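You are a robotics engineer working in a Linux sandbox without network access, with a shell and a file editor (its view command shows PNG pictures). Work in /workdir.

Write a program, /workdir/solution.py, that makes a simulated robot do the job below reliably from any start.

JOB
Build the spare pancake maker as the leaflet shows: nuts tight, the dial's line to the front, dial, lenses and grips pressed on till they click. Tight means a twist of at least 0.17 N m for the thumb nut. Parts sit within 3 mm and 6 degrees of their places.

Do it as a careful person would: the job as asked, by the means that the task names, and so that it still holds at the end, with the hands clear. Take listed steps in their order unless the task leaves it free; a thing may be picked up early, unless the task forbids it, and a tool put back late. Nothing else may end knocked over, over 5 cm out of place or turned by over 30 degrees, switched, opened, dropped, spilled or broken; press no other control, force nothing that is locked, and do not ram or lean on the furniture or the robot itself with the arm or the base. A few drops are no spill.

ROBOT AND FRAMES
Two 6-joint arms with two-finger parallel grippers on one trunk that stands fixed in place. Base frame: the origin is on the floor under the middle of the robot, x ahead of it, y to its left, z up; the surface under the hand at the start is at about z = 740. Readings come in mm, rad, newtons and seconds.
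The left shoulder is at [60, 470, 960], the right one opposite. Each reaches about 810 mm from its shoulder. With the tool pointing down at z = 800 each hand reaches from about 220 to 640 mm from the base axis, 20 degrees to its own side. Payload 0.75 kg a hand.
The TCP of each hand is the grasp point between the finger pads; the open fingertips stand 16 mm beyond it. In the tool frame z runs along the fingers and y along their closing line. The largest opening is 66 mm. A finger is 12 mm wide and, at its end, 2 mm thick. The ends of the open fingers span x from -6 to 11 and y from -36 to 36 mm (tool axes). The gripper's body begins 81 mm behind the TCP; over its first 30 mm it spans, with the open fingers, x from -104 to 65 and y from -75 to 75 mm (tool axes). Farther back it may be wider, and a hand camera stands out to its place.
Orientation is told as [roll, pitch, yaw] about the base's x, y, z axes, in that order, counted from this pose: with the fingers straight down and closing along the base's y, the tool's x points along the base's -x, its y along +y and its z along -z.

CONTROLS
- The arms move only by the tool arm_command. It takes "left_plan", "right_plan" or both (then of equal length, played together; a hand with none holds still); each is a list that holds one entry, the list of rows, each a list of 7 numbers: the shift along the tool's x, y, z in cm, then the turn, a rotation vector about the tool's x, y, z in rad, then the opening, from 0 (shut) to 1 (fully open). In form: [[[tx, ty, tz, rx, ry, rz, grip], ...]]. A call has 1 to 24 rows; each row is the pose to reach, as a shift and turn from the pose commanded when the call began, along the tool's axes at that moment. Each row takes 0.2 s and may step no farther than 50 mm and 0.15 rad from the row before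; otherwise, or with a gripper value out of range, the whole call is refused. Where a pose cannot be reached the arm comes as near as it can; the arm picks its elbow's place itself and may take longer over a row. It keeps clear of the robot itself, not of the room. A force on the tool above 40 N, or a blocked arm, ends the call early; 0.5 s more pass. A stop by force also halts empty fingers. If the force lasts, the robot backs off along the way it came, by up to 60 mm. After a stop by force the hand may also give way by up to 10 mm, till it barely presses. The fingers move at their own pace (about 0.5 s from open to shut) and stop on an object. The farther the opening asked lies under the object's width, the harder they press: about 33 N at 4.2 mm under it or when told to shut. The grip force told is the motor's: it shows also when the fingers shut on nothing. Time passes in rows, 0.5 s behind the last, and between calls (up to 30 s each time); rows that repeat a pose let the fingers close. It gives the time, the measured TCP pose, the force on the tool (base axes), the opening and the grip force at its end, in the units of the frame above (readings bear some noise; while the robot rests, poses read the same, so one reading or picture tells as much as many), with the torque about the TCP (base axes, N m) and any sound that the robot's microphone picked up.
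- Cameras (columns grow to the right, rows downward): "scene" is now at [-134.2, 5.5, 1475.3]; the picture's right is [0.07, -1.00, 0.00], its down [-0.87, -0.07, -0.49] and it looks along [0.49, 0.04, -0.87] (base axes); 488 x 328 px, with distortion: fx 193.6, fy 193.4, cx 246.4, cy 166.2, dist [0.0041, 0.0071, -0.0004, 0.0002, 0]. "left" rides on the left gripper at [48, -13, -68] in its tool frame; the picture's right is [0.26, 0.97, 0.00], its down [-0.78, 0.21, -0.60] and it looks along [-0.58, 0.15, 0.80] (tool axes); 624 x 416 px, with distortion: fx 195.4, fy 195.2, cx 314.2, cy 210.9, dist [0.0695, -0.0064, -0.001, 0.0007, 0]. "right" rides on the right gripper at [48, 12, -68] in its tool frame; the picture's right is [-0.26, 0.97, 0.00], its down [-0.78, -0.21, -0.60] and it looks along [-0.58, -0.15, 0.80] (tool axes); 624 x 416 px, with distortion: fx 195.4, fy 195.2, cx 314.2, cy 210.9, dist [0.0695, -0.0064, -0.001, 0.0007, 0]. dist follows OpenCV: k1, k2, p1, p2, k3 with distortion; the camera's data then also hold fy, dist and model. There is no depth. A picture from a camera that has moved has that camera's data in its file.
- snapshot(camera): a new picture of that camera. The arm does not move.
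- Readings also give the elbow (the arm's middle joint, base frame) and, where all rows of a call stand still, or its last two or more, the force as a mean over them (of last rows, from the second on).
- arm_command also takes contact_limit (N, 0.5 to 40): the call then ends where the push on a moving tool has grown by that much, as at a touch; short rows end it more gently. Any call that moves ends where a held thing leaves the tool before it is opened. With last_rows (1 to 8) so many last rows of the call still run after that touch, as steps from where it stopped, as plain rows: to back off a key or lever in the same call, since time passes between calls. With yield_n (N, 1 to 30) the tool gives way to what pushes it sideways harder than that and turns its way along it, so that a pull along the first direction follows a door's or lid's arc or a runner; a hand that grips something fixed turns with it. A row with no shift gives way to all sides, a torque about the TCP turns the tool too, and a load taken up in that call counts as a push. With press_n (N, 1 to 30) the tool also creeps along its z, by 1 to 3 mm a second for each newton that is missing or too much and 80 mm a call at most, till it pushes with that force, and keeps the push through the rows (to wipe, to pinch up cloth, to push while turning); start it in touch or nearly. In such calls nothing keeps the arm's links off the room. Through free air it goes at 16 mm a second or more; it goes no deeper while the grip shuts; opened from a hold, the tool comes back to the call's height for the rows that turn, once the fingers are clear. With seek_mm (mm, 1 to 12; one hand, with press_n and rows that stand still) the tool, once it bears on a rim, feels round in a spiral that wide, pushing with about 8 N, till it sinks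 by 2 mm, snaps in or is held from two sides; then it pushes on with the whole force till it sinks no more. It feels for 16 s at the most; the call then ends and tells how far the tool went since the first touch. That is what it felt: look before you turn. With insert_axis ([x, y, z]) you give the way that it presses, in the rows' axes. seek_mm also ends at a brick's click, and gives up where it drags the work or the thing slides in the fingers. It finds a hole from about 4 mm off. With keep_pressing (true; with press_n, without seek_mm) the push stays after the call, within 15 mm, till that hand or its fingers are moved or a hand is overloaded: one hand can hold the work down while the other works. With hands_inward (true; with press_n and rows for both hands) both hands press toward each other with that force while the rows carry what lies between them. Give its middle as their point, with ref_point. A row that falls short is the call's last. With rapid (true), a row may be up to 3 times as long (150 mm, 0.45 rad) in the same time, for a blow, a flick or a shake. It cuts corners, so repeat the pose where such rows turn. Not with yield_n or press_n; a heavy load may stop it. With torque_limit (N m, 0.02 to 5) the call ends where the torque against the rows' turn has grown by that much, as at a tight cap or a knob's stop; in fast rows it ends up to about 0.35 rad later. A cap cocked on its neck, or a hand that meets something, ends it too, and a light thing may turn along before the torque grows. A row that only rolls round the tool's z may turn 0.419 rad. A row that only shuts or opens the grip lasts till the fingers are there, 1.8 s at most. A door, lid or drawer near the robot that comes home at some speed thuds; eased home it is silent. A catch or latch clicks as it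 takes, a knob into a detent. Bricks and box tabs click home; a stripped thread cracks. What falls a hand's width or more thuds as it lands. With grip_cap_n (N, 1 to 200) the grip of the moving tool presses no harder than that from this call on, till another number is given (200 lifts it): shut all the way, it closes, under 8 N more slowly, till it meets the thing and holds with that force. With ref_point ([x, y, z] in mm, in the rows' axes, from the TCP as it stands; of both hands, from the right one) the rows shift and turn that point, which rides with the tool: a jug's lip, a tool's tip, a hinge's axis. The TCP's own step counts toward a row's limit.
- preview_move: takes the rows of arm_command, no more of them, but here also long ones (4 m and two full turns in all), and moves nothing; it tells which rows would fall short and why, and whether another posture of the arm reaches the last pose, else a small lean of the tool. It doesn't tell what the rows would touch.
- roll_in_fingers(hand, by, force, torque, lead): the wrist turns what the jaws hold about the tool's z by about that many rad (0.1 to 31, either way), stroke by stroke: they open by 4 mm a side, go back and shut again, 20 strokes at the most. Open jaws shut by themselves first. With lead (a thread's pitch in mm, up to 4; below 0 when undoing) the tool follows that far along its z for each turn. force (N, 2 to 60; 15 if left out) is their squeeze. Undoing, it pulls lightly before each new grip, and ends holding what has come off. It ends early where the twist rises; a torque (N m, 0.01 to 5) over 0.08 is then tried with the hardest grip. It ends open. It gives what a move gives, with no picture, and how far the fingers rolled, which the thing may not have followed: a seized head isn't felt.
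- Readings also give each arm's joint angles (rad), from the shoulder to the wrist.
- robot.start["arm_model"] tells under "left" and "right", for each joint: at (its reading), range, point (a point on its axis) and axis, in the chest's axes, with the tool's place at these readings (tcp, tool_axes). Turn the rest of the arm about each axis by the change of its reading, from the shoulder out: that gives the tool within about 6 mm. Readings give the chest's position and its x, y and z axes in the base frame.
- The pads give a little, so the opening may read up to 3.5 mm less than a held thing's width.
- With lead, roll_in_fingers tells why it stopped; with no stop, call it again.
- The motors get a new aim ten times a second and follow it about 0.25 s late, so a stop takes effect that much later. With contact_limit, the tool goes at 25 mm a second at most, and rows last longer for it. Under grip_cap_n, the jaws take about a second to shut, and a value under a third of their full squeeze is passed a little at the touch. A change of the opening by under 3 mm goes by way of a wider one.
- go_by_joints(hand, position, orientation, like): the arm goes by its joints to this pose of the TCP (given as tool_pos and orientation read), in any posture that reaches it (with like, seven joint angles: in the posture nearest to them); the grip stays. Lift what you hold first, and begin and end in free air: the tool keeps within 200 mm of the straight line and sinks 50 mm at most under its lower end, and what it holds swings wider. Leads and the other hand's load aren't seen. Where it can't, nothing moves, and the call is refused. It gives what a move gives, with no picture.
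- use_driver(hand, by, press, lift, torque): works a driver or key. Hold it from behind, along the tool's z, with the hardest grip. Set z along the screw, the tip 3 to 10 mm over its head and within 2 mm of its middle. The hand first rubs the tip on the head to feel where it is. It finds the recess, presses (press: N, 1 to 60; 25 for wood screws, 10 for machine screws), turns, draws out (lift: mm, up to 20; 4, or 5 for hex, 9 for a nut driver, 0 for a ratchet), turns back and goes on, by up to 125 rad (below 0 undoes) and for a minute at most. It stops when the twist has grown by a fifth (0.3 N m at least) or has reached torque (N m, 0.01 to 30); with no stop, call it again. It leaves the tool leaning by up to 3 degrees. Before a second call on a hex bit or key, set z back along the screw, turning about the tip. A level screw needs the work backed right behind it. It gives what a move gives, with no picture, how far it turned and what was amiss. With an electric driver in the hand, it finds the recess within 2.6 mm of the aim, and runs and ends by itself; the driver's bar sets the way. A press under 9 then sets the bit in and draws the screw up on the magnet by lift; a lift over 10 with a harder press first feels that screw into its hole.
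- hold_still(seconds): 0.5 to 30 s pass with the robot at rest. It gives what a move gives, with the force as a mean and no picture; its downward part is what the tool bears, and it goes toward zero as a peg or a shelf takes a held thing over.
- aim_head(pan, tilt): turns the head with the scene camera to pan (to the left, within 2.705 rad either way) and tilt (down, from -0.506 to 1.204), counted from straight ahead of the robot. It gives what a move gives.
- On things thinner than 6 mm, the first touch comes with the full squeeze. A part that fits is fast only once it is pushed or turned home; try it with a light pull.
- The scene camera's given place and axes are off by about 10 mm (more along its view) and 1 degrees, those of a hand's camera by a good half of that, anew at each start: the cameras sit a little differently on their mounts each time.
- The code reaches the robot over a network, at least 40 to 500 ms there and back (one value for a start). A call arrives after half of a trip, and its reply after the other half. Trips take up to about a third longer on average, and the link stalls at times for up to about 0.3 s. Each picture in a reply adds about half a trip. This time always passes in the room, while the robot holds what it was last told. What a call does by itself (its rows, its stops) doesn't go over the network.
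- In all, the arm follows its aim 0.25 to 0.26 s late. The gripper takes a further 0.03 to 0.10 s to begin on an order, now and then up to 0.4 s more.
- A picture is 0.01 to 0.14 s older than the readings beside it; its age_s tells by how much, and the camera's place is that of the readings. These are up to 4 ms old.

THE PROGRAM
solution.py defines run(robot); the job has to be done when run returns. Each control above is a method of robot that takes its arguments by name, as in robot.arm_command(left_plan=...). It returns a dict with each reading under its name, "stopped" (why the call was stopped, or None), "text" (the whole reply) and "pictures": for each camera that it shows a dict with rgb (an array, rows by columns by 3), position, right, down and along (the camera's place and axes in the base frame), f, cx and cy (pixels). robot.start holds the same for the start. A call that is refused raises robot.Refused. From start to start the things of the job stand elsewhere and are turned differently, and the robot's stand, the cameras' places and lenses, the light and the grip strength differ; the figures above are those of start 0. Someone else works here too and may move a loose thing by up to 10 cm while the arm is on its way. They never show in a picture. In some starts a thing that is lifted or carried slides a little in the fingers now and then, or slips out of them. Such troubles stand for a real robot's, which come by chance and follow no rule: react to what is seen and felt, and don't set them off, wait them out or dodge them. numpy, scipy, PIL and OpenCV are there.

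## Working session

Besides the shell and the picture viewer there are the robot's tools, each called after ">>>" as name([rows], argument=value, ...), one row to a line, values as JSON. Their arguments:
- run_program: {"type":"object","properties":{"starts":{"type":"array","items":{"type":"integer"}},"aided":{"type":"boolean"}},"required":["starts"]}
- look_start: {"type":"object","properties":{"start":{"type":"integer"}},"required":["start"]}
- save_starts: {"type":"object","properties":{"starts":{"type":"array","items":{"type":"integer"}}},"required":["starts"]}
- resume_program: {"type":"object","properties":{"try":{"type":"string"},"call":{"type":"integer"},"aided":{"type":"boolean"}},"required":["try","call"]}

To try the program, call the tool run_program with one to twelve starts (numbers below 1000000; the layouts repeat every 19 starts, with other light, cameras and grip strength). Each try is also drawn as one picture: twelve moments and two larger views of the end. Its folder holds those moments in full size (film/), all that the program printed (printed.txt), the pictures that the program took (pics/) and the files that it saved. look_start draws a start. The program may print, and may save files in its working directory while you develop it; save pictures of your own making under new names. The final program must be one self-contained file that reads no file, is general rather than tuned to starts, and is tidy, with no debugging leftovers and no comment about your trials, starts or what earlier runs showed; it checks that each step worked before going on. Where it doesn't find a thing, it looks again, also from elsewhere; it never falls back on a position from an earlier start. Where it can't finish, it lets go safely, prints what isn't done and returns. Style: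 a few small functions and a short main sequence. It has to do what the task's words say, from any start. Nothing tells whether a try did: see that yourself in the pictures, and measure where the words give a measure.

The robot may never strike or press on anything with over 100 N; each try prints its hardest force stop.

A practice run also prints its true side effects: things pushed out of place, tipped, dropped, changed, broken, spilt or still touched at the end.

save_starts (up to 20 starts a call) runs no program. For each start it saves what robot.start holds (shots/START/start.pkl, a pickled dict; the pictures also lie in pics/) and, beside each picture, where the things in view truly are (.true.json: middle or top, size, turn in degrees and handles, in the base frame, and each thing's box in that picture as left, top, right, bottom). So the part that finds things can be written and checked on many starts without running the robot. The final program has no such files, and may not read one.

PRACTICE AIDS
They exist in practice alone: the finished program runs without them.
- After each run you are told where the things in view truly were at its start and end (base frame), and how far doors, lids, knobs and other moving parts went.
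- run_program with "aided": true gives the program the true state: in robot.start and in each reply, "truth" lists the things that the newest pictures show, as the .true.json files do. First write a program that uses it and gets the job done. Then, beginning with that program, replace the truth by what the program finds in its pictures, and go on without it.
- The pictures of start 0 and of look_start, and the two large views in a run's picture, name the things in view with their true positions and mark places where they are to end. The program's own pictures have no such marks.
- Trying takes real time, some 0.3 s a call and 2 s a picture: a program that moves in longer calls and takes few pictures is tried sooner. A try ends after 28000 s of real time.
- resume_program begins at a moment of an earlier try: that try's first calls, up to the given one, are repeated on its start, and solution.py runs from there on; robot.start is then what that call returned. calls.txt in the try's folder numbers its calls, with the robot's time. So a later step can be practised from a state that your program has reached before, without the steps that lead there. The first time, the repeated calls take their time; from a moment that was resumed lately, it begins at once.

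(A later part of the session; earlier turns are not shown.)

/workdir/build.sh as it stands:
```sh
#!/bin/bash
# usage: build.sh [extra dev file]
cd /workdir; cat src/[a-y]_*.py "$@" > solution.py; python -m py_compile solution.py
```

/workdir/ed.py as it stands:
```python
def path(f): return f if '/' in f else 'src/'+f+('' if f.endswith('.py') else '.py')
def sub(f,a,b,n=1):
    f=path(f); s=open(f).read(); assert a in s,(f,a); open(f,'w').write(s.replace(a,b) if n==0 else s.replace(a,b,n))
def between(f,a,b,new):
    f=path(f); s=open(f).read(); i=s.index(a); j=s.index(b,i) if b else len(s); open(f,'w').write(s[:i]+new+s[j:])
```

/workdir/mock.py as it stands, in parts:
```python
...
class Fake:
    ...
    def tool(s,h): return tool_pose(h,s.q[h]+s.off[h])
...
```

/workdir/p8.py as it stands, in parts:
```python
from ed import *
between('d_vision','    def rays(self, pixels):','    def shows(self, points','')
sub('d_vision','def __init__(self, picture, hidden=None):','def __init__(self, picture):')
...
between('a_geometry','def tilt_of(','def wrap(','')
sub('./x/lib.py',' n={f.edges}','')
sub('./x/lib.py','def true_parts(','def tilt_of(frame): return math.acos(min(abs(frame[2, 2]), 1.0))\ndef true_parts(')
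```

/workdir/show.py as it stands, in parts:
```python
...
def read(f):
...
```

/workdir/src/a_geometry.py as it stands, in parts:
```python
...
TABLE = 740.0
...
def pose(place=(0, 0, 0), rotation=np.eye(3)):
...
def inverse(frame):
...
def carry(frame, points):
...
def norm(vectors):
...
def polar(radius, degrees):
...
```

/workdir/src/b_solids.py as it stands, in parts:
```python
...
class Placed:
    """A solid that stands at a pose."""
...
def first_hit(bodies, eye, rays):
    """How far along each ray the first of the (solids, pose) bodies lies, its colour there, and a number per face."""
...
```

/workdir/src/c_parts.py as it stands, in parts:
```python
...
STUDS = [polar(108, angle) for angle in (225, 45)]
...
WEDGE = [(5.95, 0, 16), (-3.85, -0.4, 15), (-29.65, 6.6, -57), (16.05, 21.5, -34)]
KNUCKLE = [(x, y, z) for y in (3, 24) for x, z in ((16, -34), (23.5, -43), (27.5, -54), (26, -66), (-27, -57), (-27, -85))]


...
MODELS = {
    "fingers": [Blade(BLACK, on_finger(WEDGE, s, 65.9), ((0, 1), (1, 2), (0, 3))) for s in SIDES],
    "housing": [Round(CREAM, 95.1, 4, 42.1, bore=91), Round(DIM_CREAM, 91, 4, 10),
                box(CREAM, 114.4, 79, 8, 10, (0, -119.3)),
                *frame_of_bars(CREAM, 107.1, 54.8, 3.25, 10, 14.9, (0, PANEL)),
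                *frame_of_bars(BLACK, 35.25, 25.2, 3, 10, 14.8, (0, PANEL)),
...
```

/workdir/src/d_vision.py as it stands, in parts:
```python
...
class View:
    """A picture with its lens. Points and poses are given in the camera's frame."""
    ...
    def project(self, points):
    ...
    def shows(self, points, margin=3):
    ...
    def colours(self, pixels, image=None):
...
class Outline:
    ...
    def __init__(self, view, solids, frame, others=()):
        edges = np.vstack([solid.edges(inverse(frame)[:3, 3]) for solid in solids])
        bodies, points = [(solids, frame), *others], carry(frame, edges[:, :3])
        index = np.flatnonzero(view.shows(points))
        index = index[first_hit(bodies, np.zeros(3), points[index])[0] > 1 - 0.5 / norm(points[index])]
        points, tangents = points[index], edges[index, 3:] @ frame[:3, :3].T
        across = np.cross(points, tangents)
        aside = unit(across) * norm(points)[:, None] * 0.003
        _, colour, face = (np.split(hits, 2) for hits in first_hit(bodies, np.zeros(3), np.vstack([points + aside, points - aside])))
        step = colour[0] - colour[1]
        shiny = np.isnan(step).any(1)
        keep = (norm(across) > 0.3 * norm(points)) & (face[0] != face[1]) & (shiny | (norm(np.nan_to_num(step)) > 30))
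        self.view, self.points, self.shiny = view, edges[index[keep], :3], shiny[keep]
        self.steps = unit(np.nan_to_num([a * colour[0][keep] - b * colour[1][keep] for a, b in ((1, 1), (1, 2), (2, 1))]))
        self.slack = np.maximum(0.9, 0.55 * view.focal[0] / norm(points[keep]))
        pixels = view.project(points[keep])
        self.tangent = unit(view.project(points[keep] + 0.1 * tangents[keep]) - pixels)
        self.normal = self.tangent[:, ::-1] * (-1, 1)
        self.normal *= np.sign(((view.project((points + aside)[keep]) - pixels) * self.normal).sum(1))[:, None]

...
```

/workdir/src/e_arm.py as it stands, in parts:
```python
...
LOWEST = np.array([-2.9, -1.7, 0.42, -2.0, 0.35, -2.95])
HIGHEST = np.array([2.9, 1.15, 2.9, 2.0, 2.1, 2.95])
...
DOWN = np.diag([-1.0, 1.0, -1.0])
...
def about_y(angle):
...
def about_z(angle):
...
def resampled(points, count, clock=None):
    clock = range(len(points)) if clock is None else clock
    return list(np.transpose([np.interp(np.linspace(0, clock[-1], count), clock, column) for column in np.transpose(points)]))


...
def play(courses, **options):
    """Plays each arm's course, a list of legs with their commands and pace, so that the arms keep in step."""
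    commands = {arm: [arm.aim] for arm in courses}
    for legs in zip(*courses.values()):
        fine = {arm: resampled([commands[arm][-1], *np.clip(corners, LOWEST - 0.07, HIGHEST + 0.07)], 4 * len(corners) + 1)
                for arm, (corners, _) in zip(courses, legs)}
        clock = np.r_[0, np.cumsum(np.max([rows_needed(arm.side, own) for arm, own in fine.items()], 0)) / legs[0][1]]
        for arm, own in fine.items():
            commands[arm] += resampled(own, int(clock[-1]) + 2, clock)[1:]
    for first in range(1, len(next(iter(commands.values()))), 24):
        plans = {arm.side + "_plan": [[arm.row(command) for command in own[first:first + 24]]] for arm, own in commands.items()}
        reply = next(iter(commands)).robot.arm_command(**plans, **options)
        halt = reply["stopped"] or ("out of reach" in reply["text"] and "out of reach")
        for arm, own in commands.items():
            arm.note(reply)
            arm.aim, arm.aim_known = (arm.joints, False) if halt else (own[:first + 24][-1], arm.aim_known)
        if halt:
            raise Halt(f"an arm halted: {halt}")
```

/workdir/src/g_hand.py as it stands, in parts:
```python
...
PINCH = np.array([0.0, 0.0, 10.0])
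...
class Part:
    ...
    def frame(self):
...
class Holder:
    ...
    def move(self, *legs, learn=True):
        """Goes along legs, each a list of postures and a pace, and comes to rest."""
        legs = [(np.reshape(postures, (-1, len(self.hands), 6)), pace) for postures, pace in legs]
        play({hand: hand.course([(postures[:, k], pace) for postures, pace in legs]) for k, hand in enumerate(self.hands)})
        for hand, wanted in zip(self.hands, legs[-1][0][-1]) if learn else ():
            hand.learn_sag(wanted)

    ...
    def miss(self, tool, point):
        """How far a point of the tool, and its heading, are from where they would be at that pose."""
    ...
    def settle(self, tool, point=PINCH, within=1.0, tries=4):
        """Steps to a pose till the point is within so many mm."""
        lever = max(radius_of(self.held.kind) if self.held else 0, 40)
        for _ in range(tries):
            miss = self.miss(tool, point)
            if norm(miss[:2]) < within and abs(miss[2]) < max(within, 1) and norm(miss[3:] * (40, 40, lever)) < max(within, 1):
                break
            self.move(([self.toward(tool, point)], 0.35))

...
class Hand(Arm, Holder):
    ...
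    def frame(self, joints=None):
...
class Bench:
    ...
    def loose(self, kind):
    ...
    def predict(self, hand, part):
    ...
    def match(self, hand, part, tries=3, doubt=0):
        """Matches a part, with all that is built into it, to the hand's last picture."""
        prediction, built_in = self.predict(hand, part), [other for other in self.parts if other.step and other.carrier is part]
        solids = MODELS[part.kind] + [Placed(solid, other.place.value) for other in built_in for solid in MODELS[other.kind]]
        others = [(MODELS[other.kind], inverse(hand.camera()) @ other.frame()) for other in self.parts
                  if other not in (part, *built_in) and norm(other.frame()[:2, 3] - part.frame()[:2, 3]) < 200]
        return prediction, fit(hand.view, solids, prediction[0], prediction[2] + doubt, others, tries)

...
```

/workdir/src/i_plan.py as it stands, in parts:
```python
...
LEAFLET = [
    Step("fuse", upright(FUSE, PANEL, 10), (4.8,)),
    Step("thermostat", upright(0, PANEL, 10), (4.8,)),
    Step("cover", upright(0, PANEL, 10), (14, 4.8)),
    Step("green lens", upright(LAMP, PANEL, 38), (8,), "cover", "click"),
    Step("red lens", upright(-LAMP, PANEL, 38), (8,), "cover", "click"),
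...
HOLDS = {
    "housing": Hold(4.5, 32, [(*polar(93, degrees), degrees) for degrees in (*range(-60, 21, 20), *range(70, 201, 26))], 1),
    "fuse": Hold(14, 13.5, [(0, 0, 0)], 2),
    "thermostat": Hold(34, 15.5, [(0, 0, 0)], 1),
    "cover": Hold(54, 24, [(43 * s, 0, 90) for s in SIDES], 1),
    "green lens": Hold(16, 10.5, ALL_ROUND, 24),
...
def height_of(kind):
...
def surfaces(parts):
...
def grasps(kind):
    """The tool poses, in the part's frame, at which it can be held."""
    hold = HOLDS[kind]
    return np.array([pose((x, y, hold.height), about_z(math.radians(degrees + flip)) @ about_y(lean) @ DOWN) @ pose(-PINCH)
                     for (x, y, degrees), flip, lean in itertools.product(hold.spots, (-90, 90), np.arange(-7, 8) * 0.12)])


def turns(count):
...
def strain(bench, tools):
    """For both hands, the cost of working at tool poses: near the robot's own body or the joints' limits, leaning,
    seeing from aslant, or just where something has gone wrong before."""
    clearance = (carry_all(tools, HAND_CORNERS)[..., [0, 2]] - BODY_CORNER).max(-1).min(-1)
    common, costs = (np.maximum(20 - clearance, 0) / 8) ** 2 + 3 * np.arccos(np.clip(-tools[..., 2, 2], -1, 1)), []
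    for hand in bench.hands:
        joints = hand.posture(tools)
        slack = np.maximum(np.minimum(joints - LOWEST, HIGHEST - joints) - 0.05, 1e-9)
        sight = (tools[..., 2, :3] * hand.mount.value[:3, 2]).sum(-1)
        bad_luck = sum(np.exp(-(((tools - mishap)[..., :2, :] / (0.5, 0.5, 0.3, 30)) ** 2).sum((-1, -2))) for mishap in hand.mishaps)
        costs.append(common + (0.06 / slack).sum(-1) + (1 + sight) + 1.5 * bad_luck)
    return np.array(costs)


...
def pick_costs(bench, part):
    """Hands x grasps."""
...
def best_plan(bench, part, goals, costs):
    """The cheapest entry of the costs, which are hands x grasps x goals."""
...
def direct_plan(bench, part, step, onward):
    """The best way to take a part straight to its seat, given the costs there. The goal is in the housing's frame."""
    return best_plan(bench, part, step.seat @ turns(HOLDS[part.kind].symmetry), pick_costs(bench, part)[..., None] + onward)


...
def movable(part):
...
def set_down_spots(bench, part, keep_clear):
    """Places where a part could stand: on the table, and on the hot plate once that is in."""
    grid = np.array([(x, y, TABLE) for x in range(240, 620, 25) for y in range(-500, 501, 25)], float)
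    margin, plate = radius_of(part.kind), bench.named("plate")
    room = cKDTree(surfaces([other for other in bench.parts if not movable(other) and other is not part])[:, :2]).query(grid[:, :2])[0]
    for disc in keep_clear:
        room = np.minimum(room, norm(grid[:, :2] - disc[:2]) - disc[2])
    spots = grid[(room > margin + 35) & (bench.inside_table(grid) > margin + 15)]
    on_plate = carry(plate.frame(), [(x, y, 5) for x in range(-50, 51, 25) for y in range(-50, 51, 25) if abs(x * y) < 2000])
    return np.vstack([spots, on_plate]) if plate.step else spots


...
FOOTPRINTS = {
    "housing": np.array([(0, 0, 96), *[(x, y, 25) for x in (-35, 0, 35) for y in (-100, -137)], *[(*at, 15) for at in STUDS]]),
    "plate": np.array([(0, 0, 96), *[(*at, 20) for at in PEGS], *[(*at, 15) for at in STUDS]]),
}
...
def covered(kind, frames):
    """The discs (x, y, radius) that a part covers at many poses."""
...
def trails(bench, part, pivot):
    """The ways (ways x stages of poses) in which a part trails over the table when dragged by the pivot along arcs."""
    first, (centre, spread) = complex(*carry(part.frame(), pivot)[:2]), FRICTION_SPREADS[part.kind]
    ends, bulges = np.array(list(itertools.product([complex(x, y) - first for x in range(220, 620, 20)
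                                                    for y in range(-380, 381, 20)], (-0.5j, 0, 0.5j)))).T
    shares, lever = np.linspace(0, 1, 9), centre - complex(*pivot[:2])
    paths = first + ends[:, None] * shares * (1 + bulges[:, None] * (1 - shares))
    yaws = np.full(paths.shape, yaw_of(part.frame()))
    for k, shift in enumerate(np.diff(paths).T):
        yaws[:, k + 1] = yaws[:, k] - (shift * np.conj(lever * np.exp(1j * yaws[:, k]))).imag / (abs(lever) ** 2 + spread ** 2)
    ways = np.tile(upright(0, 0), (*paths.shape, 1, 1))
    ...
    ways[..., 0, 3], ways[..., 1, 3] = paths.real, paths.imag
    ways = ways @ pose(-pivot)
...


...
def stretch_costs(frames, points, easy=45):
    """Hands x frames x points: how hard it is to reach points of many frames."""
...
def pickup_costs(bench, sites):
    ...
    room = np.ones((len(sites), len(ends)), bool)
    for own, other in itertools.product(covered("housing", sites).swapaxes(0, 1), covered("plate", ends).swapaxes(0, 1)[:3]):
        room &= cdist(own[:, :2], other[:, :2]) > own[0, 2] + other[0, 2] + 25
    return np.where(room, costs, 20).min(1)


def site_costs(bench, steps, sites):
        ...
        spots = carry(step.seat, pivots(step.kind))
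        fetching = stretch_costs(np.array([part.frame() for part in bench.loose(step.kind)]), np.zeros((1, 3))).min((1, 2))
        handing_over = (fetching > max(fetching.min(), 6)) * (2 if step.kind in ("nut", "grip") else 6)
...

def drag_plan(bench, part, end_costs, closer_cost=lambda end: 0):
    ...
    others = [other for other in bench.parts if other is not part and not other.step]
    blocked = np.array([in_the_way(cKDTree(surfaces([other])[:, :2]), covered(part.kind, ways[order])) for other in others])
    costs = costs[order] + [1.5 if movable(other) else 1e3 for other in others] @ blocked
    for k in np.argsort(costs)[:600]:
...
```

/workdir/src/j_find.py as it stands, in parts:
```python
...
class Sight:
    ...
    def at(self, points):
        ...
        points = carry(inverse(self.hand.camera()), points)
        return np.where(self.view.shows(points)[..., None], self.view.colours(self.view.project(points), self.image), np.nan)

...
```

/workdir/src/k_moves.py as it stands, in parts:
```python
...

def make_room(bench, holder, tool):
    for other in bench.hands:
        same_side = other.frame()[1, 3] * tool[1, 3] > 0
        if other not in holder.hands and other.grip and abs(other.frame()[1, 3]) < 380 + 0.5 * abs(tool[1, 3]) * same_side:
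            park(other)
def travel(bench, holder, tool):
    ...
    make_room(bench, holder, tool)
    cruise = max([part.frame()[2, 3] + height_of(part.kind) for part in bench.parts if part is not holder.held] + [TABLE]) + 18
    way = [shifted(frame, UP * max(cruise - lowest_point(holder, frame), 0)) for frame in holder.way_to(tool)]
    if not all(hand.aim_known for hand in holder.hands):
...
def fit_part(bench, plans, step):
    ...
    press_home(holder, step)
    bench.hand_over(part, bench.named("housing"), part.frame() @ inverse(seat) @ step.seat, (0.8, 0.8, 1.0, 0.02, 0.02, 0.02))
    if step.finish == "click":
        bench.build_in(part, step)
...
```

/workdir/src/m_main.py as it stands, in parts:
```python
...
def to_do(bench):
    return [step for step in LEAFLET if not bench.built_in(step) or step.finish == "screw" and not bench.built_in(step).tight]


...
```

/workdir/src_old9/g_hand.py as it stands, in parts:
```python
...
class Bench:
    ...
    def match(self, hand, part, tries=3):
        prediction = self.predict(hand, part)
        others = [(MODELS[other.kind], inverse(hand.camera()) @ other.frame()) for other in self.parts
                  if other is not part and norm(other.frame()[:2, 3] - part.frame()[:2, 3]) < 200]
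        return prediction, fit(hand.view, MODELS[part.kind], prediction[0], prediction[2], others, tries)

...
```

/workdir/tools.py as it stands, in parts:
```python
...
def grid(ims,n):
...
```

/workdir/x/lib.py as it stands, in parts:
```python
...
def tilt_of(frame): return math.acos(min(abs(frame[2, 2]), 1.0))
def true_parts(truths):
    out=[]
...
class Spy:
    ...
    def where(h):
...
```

```bash
cd /workdir; export OMP_NUM_THREADS=1; cat > p9.py <<'E'
from ed import *
sub('c_parts','''KNUCKLE = [(x, y, z) for y in (3, 24) for x, z in ((16, -34), (23.5, -43), (27.5, -54), (26, -66), (-27, -57), (-27, -85))]''',
'''KNUCKLE = [(x, y, z) for y in (3, 24)
           for x, z in ((16, -34), (23.5, -43), (27.5, -54), (26, -66), (-27, -57), (-27, -85))]''')
sub('d_vision','''        _, colour, face = (np.split(hits, 2) for hits in first_hit(bodies, np.zeros(3), np.vstack([points + aside, points - aside])))''',
'''        both_sides = np.vstack([points + aside, points - aside])
        _, colour, face = (np.split(hits, 2) for hits in first_hit(bodies, np.zeros(3), both_sides))''')
sub('e_arm','''    return list(np.transpose([np.interp(np.linspace(0, clock[-1], count), clock, column) for column in np.transpose(points)]))''',
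'''    times = np.linspace(0, clock[-1], count)
    return list(np.transpose([np.interp(times, clock, column) for column in np.transpose(points)]))''')
sub('e_arm','''        fine = {arm: resampled([commands[arm][-1], *np.clip(corners, LOWEST - 0.07, HIGHEST + 0.07)], 4 * len(corners) + 1)
''','''        fine = {arm: resampled([commands[arm][-1], *np.clip(corners, LOWEST - 0.07, HIGHEST + 0.07)],
                               4 * len(corners) + 1)
''')
sub('e_arm','''for command in own[first:first + 24]]] for arm, own in commands.items()}''','''for command in own[first:first + 24]]]
                 for arm, own in commands.items()}''')
sub('g_hand','''for postures, pace in legs]) for k, hand in enumerate(self.hands)})''','''for postures, pace in legs])
              for k, hand in enumerate(self.hands)})''')
sub('g_hand','''            if norm(miss[:2]) < within and abs(miss[2]) < max(within, 1) and norm(miss[3:] * (40, 40, lever)) < max(within, 1):''',
'''            if norm(miss[:2]) < within and max(abs(miss[2]), norm(miss[3:] * (40, 40, lever))) < max(within, 1):''')
sub('g_hand','''        prediction, built_in = self.predict(hand, part), [other for other in self.parts if other.step and other.carrier is part]
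        solids = MODELS[part.kind] + [Placed(solid, other.place.value) for other in built_in for solid in MODELS[other.kind]]''',
'''        prediction = self.predict(hand, part)
        built_in = [other for other in self.parts if other.step and other.carrier is part]
        solids = MODELS[part.kind] + [Placed(solid, other.place.value)
                                      for other in built_in for solid in MODELS[other.kind]]''')
sub('i_plan','''[(*polar(93, degrees), degrees) for degrees in (*range(-60, 21, 20), *range(70, 201, 26))], 1),''','''[(*polar(93, degrees), degrees)
                              for degrees in (*range(-60, 21, 20), *range(70, 201, 26))], 1),''')
sub('i_plan','''    hold = HOLDS[kind]
    return np.array([pose((x, y, hold.height), about_z(math.radians(degrees + flip)) @ about_y(lean) @ DOWN) @ pose(-PINCH)
                     for (x, y, degrees), flip, lean in itertools.product(hold.spots, (-90, 90), np.arange(-7, 8) * 0.12)])''',
'''    hold, leans = HOLDS[kind], np.arange(-7, 8) * 0.12
    return np.array([pose((x, y, hold.height), about_z(math.radians(degrees + flip)) @ about_y(lean) @ DOWN)
                     for (x, y, degrees), flip, lean in itertools.product(hold.spots, (-90, 90), leans)]) @ pose(-PINCH)''')
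sub('i_plan','''.sum((-1, -2))) for mishap in hand.mishaps)''','''.sum((-1, -2)))
                       for mishap in hand.mishaps)''')
sub('i_plan','''    return best_plan(bench, part, step.seat @ turns(HOLDS[part.kind].symmetry), pick_costs(bench, part)[..., None] + onward)''',
'''    goals = step.seat @ turns(HOLDS[part.kind].symmetry)
    return best_plan(bench, part, goals, pick_costs(bench, part)[..., None] + onward)''')
sub('i_plan','''    room = cKDTree(surfaces([other for other in bench.parts if not movable(other) and other is not part])[:, :2]).query(grid[:, :2])[0]''',
'''    staying = [other for other in bench.parts if not movable(other) and other is not part]
    room = cKDTree(surfaces(staying)[:, :2]).query(grid[:, :2])[0]''')
sub('i_plan','''    on_plate = carry(plate.frame(), [(x, y, 5) for x in range(-50, 51, 25) for y in range(-50, 51, 25) if abs(x * y) < 2000])
    return np.vstack([spots, on_plate]) if plate.step else spots''',
'''    on_plate = [(x, y, 5) for x in range(-50, 51, 25) for y in range(-50, 51, 25) if abs(x * y) < 2000]
    return np.vstack([spots, carry(plate.frame(), on_plate)]) if plate.step else spots''')
sub('i_plan','''for y in (-100, -137)], *[(*at, 15) for at in STUDS]]),''','''for y in (-100, -137)],
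                         *[(*at, 15) for at in STUDS]]),''')
sub('i_plan','''        yaws[:, k + 1] = yaws[:, k] - (shift * np.conj(lever * np.exp(1j * yaws[:, k]))).imag / (abs(lever) ** 2 + spread ** 2)''',
'''        moment = (shift * np.conj(lever * np.exp(1j * yaws[:, k]))).imag
        yaws[:, k + 1] = yaws[:, k] - moment / (abs(lever) ** 2 + spread ** 2)''')
sub('i_plan','''itertools.product(covered("housing", sites).swapaxes(0, 1), covered("plate", ends).swapaxes(0, 1)[:3]):''','''itertools.product(covered("housing", sites).swapaxes(0, 1),
                                        covered("plate", ends).swapaxes(0, 1)[:3]):''')
sub('i_plan','''        fetching = stretch_costs(np.array([part.frame() for part in bench.loose(step.kind)]), np.zeros((1, 3))).min((1, 2))''',
'''        sources = np.array([part.frame() for part in bench.loose(step.kind)])
        fetching = stretch_costs(sources, np.zeros((1, 3))).min((1, 2))''')
sub('i_plan','''covered(part.kind, ways[order])) for other in others])''','''covered(part.kind, ways[order]))
                        for other in others])''')
sub('j_find','''        return np.where(self.view.shows(points)[..., None], self.view.colours(self.view.project(points), self.image), np.nan)''',
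'''        seen = self.view.colours(self.view.project(points), self.image)
        return np.where(self.view.shows(points)[..., None], seen, np.nan)''')
sub('k_moves','''        same_side = other.frame()[1, 3] * tool[1, 3] > 0
        if other not in holder.hands and other.grip and abs(other.frame()[1, 3]) < 380 + 0.5 * abs(tool[1, 3]) * same_side:''',
'''        its_y, own_y = other.frame()[1, 3], tool[1, 3]
        if other not in holder.hands and other.grip and abs(its_y) < 380 + 0.5 * abs(own_y) * (its_y * own_y > 0):''')
sub('k_moves','''    cruise = max([part.frame()[2, 3] + height_of(part.kind) for part in bench.parts if part is not holder.held] + [TABLE]) + 18
''','''    tops = [part.frame()[2, 3] + height_of(part.kind) for part in bench.parts if part is not holder.held]
    cruise = max(tops + [TABLE]) + 18
''')
sub('k_moves','''part.frame() @ inverse(seat) @ step.seat, (0.8, 0.8, 1.0, 0.02, 0.02, 0.02))''','''part.frame() @ inverse(seat) @ step.seat,
                    (0.8, 0.8, 1.0, 0.02, 0.02, 0.02))''')
sub('m_main','''    return [step for step in LEAFLET if not bench.built_in(step) or step.finish == "screw" and not bench.built_in(step).tight]''',
'''    return [step for step in LEAFLET
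            if not bench.built_in(step) or step.finish == "screw" and not bench.built_in(step).tight]''')
sub('k_moves','def make_room(bench, holder, tool):\n','def make_room(bench, holder, tool):\n    """Parks the other hand if it is free and too near."""\n')
import glob
for k,f in enumerate(sorted(glob.glob('src/[a-y]_*.py'))):
    s=open(f).read().strip('\n'); open(f,'w').write(('\n\n' if k else '')+s+'\n')
E
python p9.py; ./build.sh; awk 'length>122{print FILENAME":"FNR": "$0}' src/*.py; (timeout 550 python t20.py 0 1 2 3 4 5 6 7 8 9 > v/t20a.txt 2>&1 &  timeout 550 python t20.py 10 11 12 13 14 15 16 17 18 > v/t20b.txt 2>&1; wait); cat v/t20a.txt v/t20b.txt
```

```text
0 ok Rth5 Rgr5 Rnu5 DHO16 fu4 th3 co3 gr3 re2 di2 sh2 in4 in4 in4 el3 Rnu3 DPL27 pl9 nu2 S1 nu2 S1 Rgr3^ gr1 gr1 21s
1 ok fu5 th7 co2 gr5 re3 di3 Rnu4 Rgr4 Rnu3 DHO19 sh3 in2 in4 in6 el3 Rnu3 Rgr4 DPL25 pl6 nu1 S1 nu1 S1 gr2 gr2 20s
2 ok fu4 th3 co3 gr4 re3 di2 Rnu3 DHO22 sh3 in4 in5 in2 el3 Rgr11 Rnu3 Rgr4 DPL66 DPL19 pl6 nu1 S1 nu1 S1 Rgr4^ gr1 gr2 33s
3 ok fu4 th4 co3 gr3 re3 di2 sh3 in4 in8 in6 el3 Rnu3 Rnu4 DHO7 Rgr5 Rgr4 DPL9 pl3 nu1 S1 nu1 S1 gr2 gr2 17s
4 ok fu4 th6 co3 gr3 re3 di3 Rnu4 DHO21 sh2 in2 in5 in2 el3 Rnu3 DHO7 DPL18 pl7 nu1 S1 nu2 S1 Rgr4 gr2 gr2 21s
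5 ok fu4 th4 co3 Rre4 Rgr4 Rnu3 Rnu3 DHO28 gr2 re2 di2 sh2 in3 in5 in3 el5 DPL26 pl6 nu1 S1 nu2 S1 gr9 gr1 21s
6 ok fu5 th5 co3 gr6 re3 di3 Rnu3 Rnu4 DHO15 sh6 in4 in5 in5 el3 Rgr9 Rnu4 Rgr4 DPL18 pl5 nu1 S1 nu2 S1 gr7 gr1 20s
7 ok fu4 th5 co3 gr5 re4 di3 Rnu3 Rnu3 DHO19 sh3 in3 in5 in7 el3 DHO4 Rnu4 Rgr4 DPL19 pl5 nu1 S1 nu2 S1 gr3 gr1 21s
8 ok Rfu10 fu6 Rth9 th6 Rre7 Rgr9 Rco12 co4 Rin5 Rdi4 Rnu4 Rgr3 DHO14 gr6 re4 di2 sh2 in2 in4 Rnu5 Rin8 in2 el3 Rnu4 Rgr4 Rnu5 Rgr9 DPL11 pl2 nu1 S1 Rnu4 nu2 S1 gr2 gr7 31s
9 ok fu4 th4 co2 gr4 re3 di2 Rnu3 Rnu4 DHO15 sh2 in5 Rin7 in5 in7 el4 Rgr8 Rnu4 DPL14 pl4 nu1 S1 nu2 S1 gr1 gr2 22s
10 ok fu4 th3 co3 gr3 re3 di2 sh4 Rnu3 DHO15 in3 in4 in6 el3 Rgr3 Rgr3 DPL28 Rnu3 DHO4 pl7 nu1 S1 nu2 S1 gr2 gr2 23s
11 ok Rth5 Rfu6 Rre5 Rgr6 Rnu5 DHO21 fu5 th3 co3 gr3 re3 di2 sh4 in2 in7 Rin4 in2 el5 Rnu3 DPL11 pl3 nu1 S1 nu2 S1 gr2 Rgr4 gr1 20s
12 ok fu4 th4 co3 gr3 re3 di2 sh3 Rin4 Rnu3 DHO12 in2 in5 in7 el3 Rgr9 DPL7 pl2 nu1 S1 nu2 S1 gr4 gr2 15s
13 ok fu4 th4 co3 gr4 re3 di3 Rnu4 DHO22 sh2 in3 in5 in3 el3 DHO6 Rgr4 Rgr4 DPL23 pl7 nu1 S1 nu1 S1 gr2 gr2 23s
14 ok Rth5 Rgr4 Rnu4 Rnu4 DHO34 fu4 th3 co2 gr3 re2 di2 sh4 in2 in4 in2 el4 Rnu3 DHO8 DPL30 DHO7 pl8 nu1 S1 nu2 S1 Rgr4^ gr1 gr2 27s
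15 ok fu6 th4 co3 gr4 re3 di2 Rnu3 DHO15 sh2 in5 Rin6 in4 Rin6 in4 el3 Rgr7 Rnu4 DPL14 pl4 nu1 S1 nu1 S1 gr1 gr3 24s
16 ok fu4 th4 co3 Rin5 Rre4 Rgr5 DHO15 gr3 re3 di2 sh3 in2 in8 Rnu5 Rin8 in2 el4 Rnu12 Rgr6 Rgr5 DPL14 pl4 nu1 S1 nu3 S1 gr1 gr3 20s
17 ok fu4 th4 co3 gr3 re3 di2 Rnu4 DHO14 sh2 in3 Rin6 in4 Rin6 in4 el3 Rgr8 Rnu4 DPL13 pl4 nu1 S1 nu2 S1 gr1 gr3 25s
18 ok fu4 th4 co3 gr5 re4 di3 Rnu4 DHO14 sh3 in3 Rin5 in3 in5 el3 Rgr3 Rnu4 Rgr3 DPL15 pl2 nu2 S1 nu2 S1 gr1 gr2 24s
```

```bash
cd /workdir; export OMP_NUM_THREADS=1; (timeout 560 python mock.py 3 FIRST=11 > v/m1.txt 2>&1 & timeout 560 python mock.py 4 > v/m2.txt 2>&1; wait); tail -5 v/m1.txt v/m2.txt; for d in mock/m_start3_FIRST=11 mock/m_start4_; do grep -c . $d/trace.txt; grep "TROUBLE\|FINAL screw\|END\|Error" $d/trace.txt | cut -c1-200; done
```

```text
21
AttributeError: 'View' object has no attribute 'rays'
[3 p0 7s] END wall 0 cpu 1
21
AttributeError: 'View' object has no attribute 'rays'
[3 p0 7s] END wall 0 cpu 1
tail: option used in invalid context -- 5
```

```bash
cd /workdir; export OMP_NUM_THREADS=1; python - <<'E'
from ed import *
sub('./x/lib.py','def true_parts(','''def _rays(self, pixels):
    wanted = np.asarray(pixels, float)
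    rays = np.concatenate([(wanted - self.centre) / self.focal, np.ones_like(wanted[..., :1])], -1)
    for _ in range(12): rays[..., :2] += 0.8 * (wanted - self.project(rays)) / self.focal
    return rays
View.rays=_rays
def true_parts(''')
E
(timeout 560 python mock.py 3 FIRST=11 > v/m1.txt 2>&1 & timeout 560 python mock.py 4 > v/m2.txt 2>&1; wait); tail -n 5 v/m1.txt v/m2.txt; for d in mock/m_start3_FIRST=11 mock/m_start4_; do grep -c . $d/trace.txt; grep "TROUBLE\|FINAL screw\|END\|Error" $d/trace.txt | cut -c1-200; done
```

```text
==> v/m1.txt <==
The pancake maker is built.
3 ['FIRST=11'] t 897 unused [] not in: ['thermostat', 'fuse', 'cover', 'shield', 'insulator', 'insulator', 'insulator', 'element', 'dial', 'red lens', 'green lens'] nuts [np.float64(0.22), np.float64(0.24)] cpu 85 MB 210

==> v/m2.txt <==
The pancake maker is built.
4 [] t 1221 unused [] not in: [] nuts [np.float64(0.22), np.float64(0.22)] cpu 163 MB 392
906
[353 p86 624s] FINAL screw True (([-76.4, -76.4, 47. ]), 145, 0) est [-76.4 -76.4 47. ] housing (([390.4, 57.6, 740. ]), -158) -158.0
[450 p102 803s] FINAL screw True (([76.4, 76.4, 47. ]), 44, 0) est [76.4 76.4 47. ] housing (([390.4, 57.6, 740. ]), -158) -158.1
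[502 p112 897s] END wall 85 cpu 85
1365
[541 p133 936s] FINAL screw True (([-76.4, -76.4, 47. ]), 38, 0) est [-76.4 -76.4 47. ] housing (([381.2, 93.7, 740. ]), -153) -153.9
[643 p149 1126s] FINAL screw True (([76.4, 76.4, 47. ]), -8, 0) est [76.4 76.4 47. ] housing (([381.2, 93.7, 740. ]), -153) -154.0
[694 p159 1221s] END wall 163 cpu 163
```

```bash
cd /workdir; ./build.sh; cp -r src src_old11; cp solution.py clean11.py; grep -c "" solution.py; grep -n "open(\|pickle\|truth" solution.py
```

```text
2110
```

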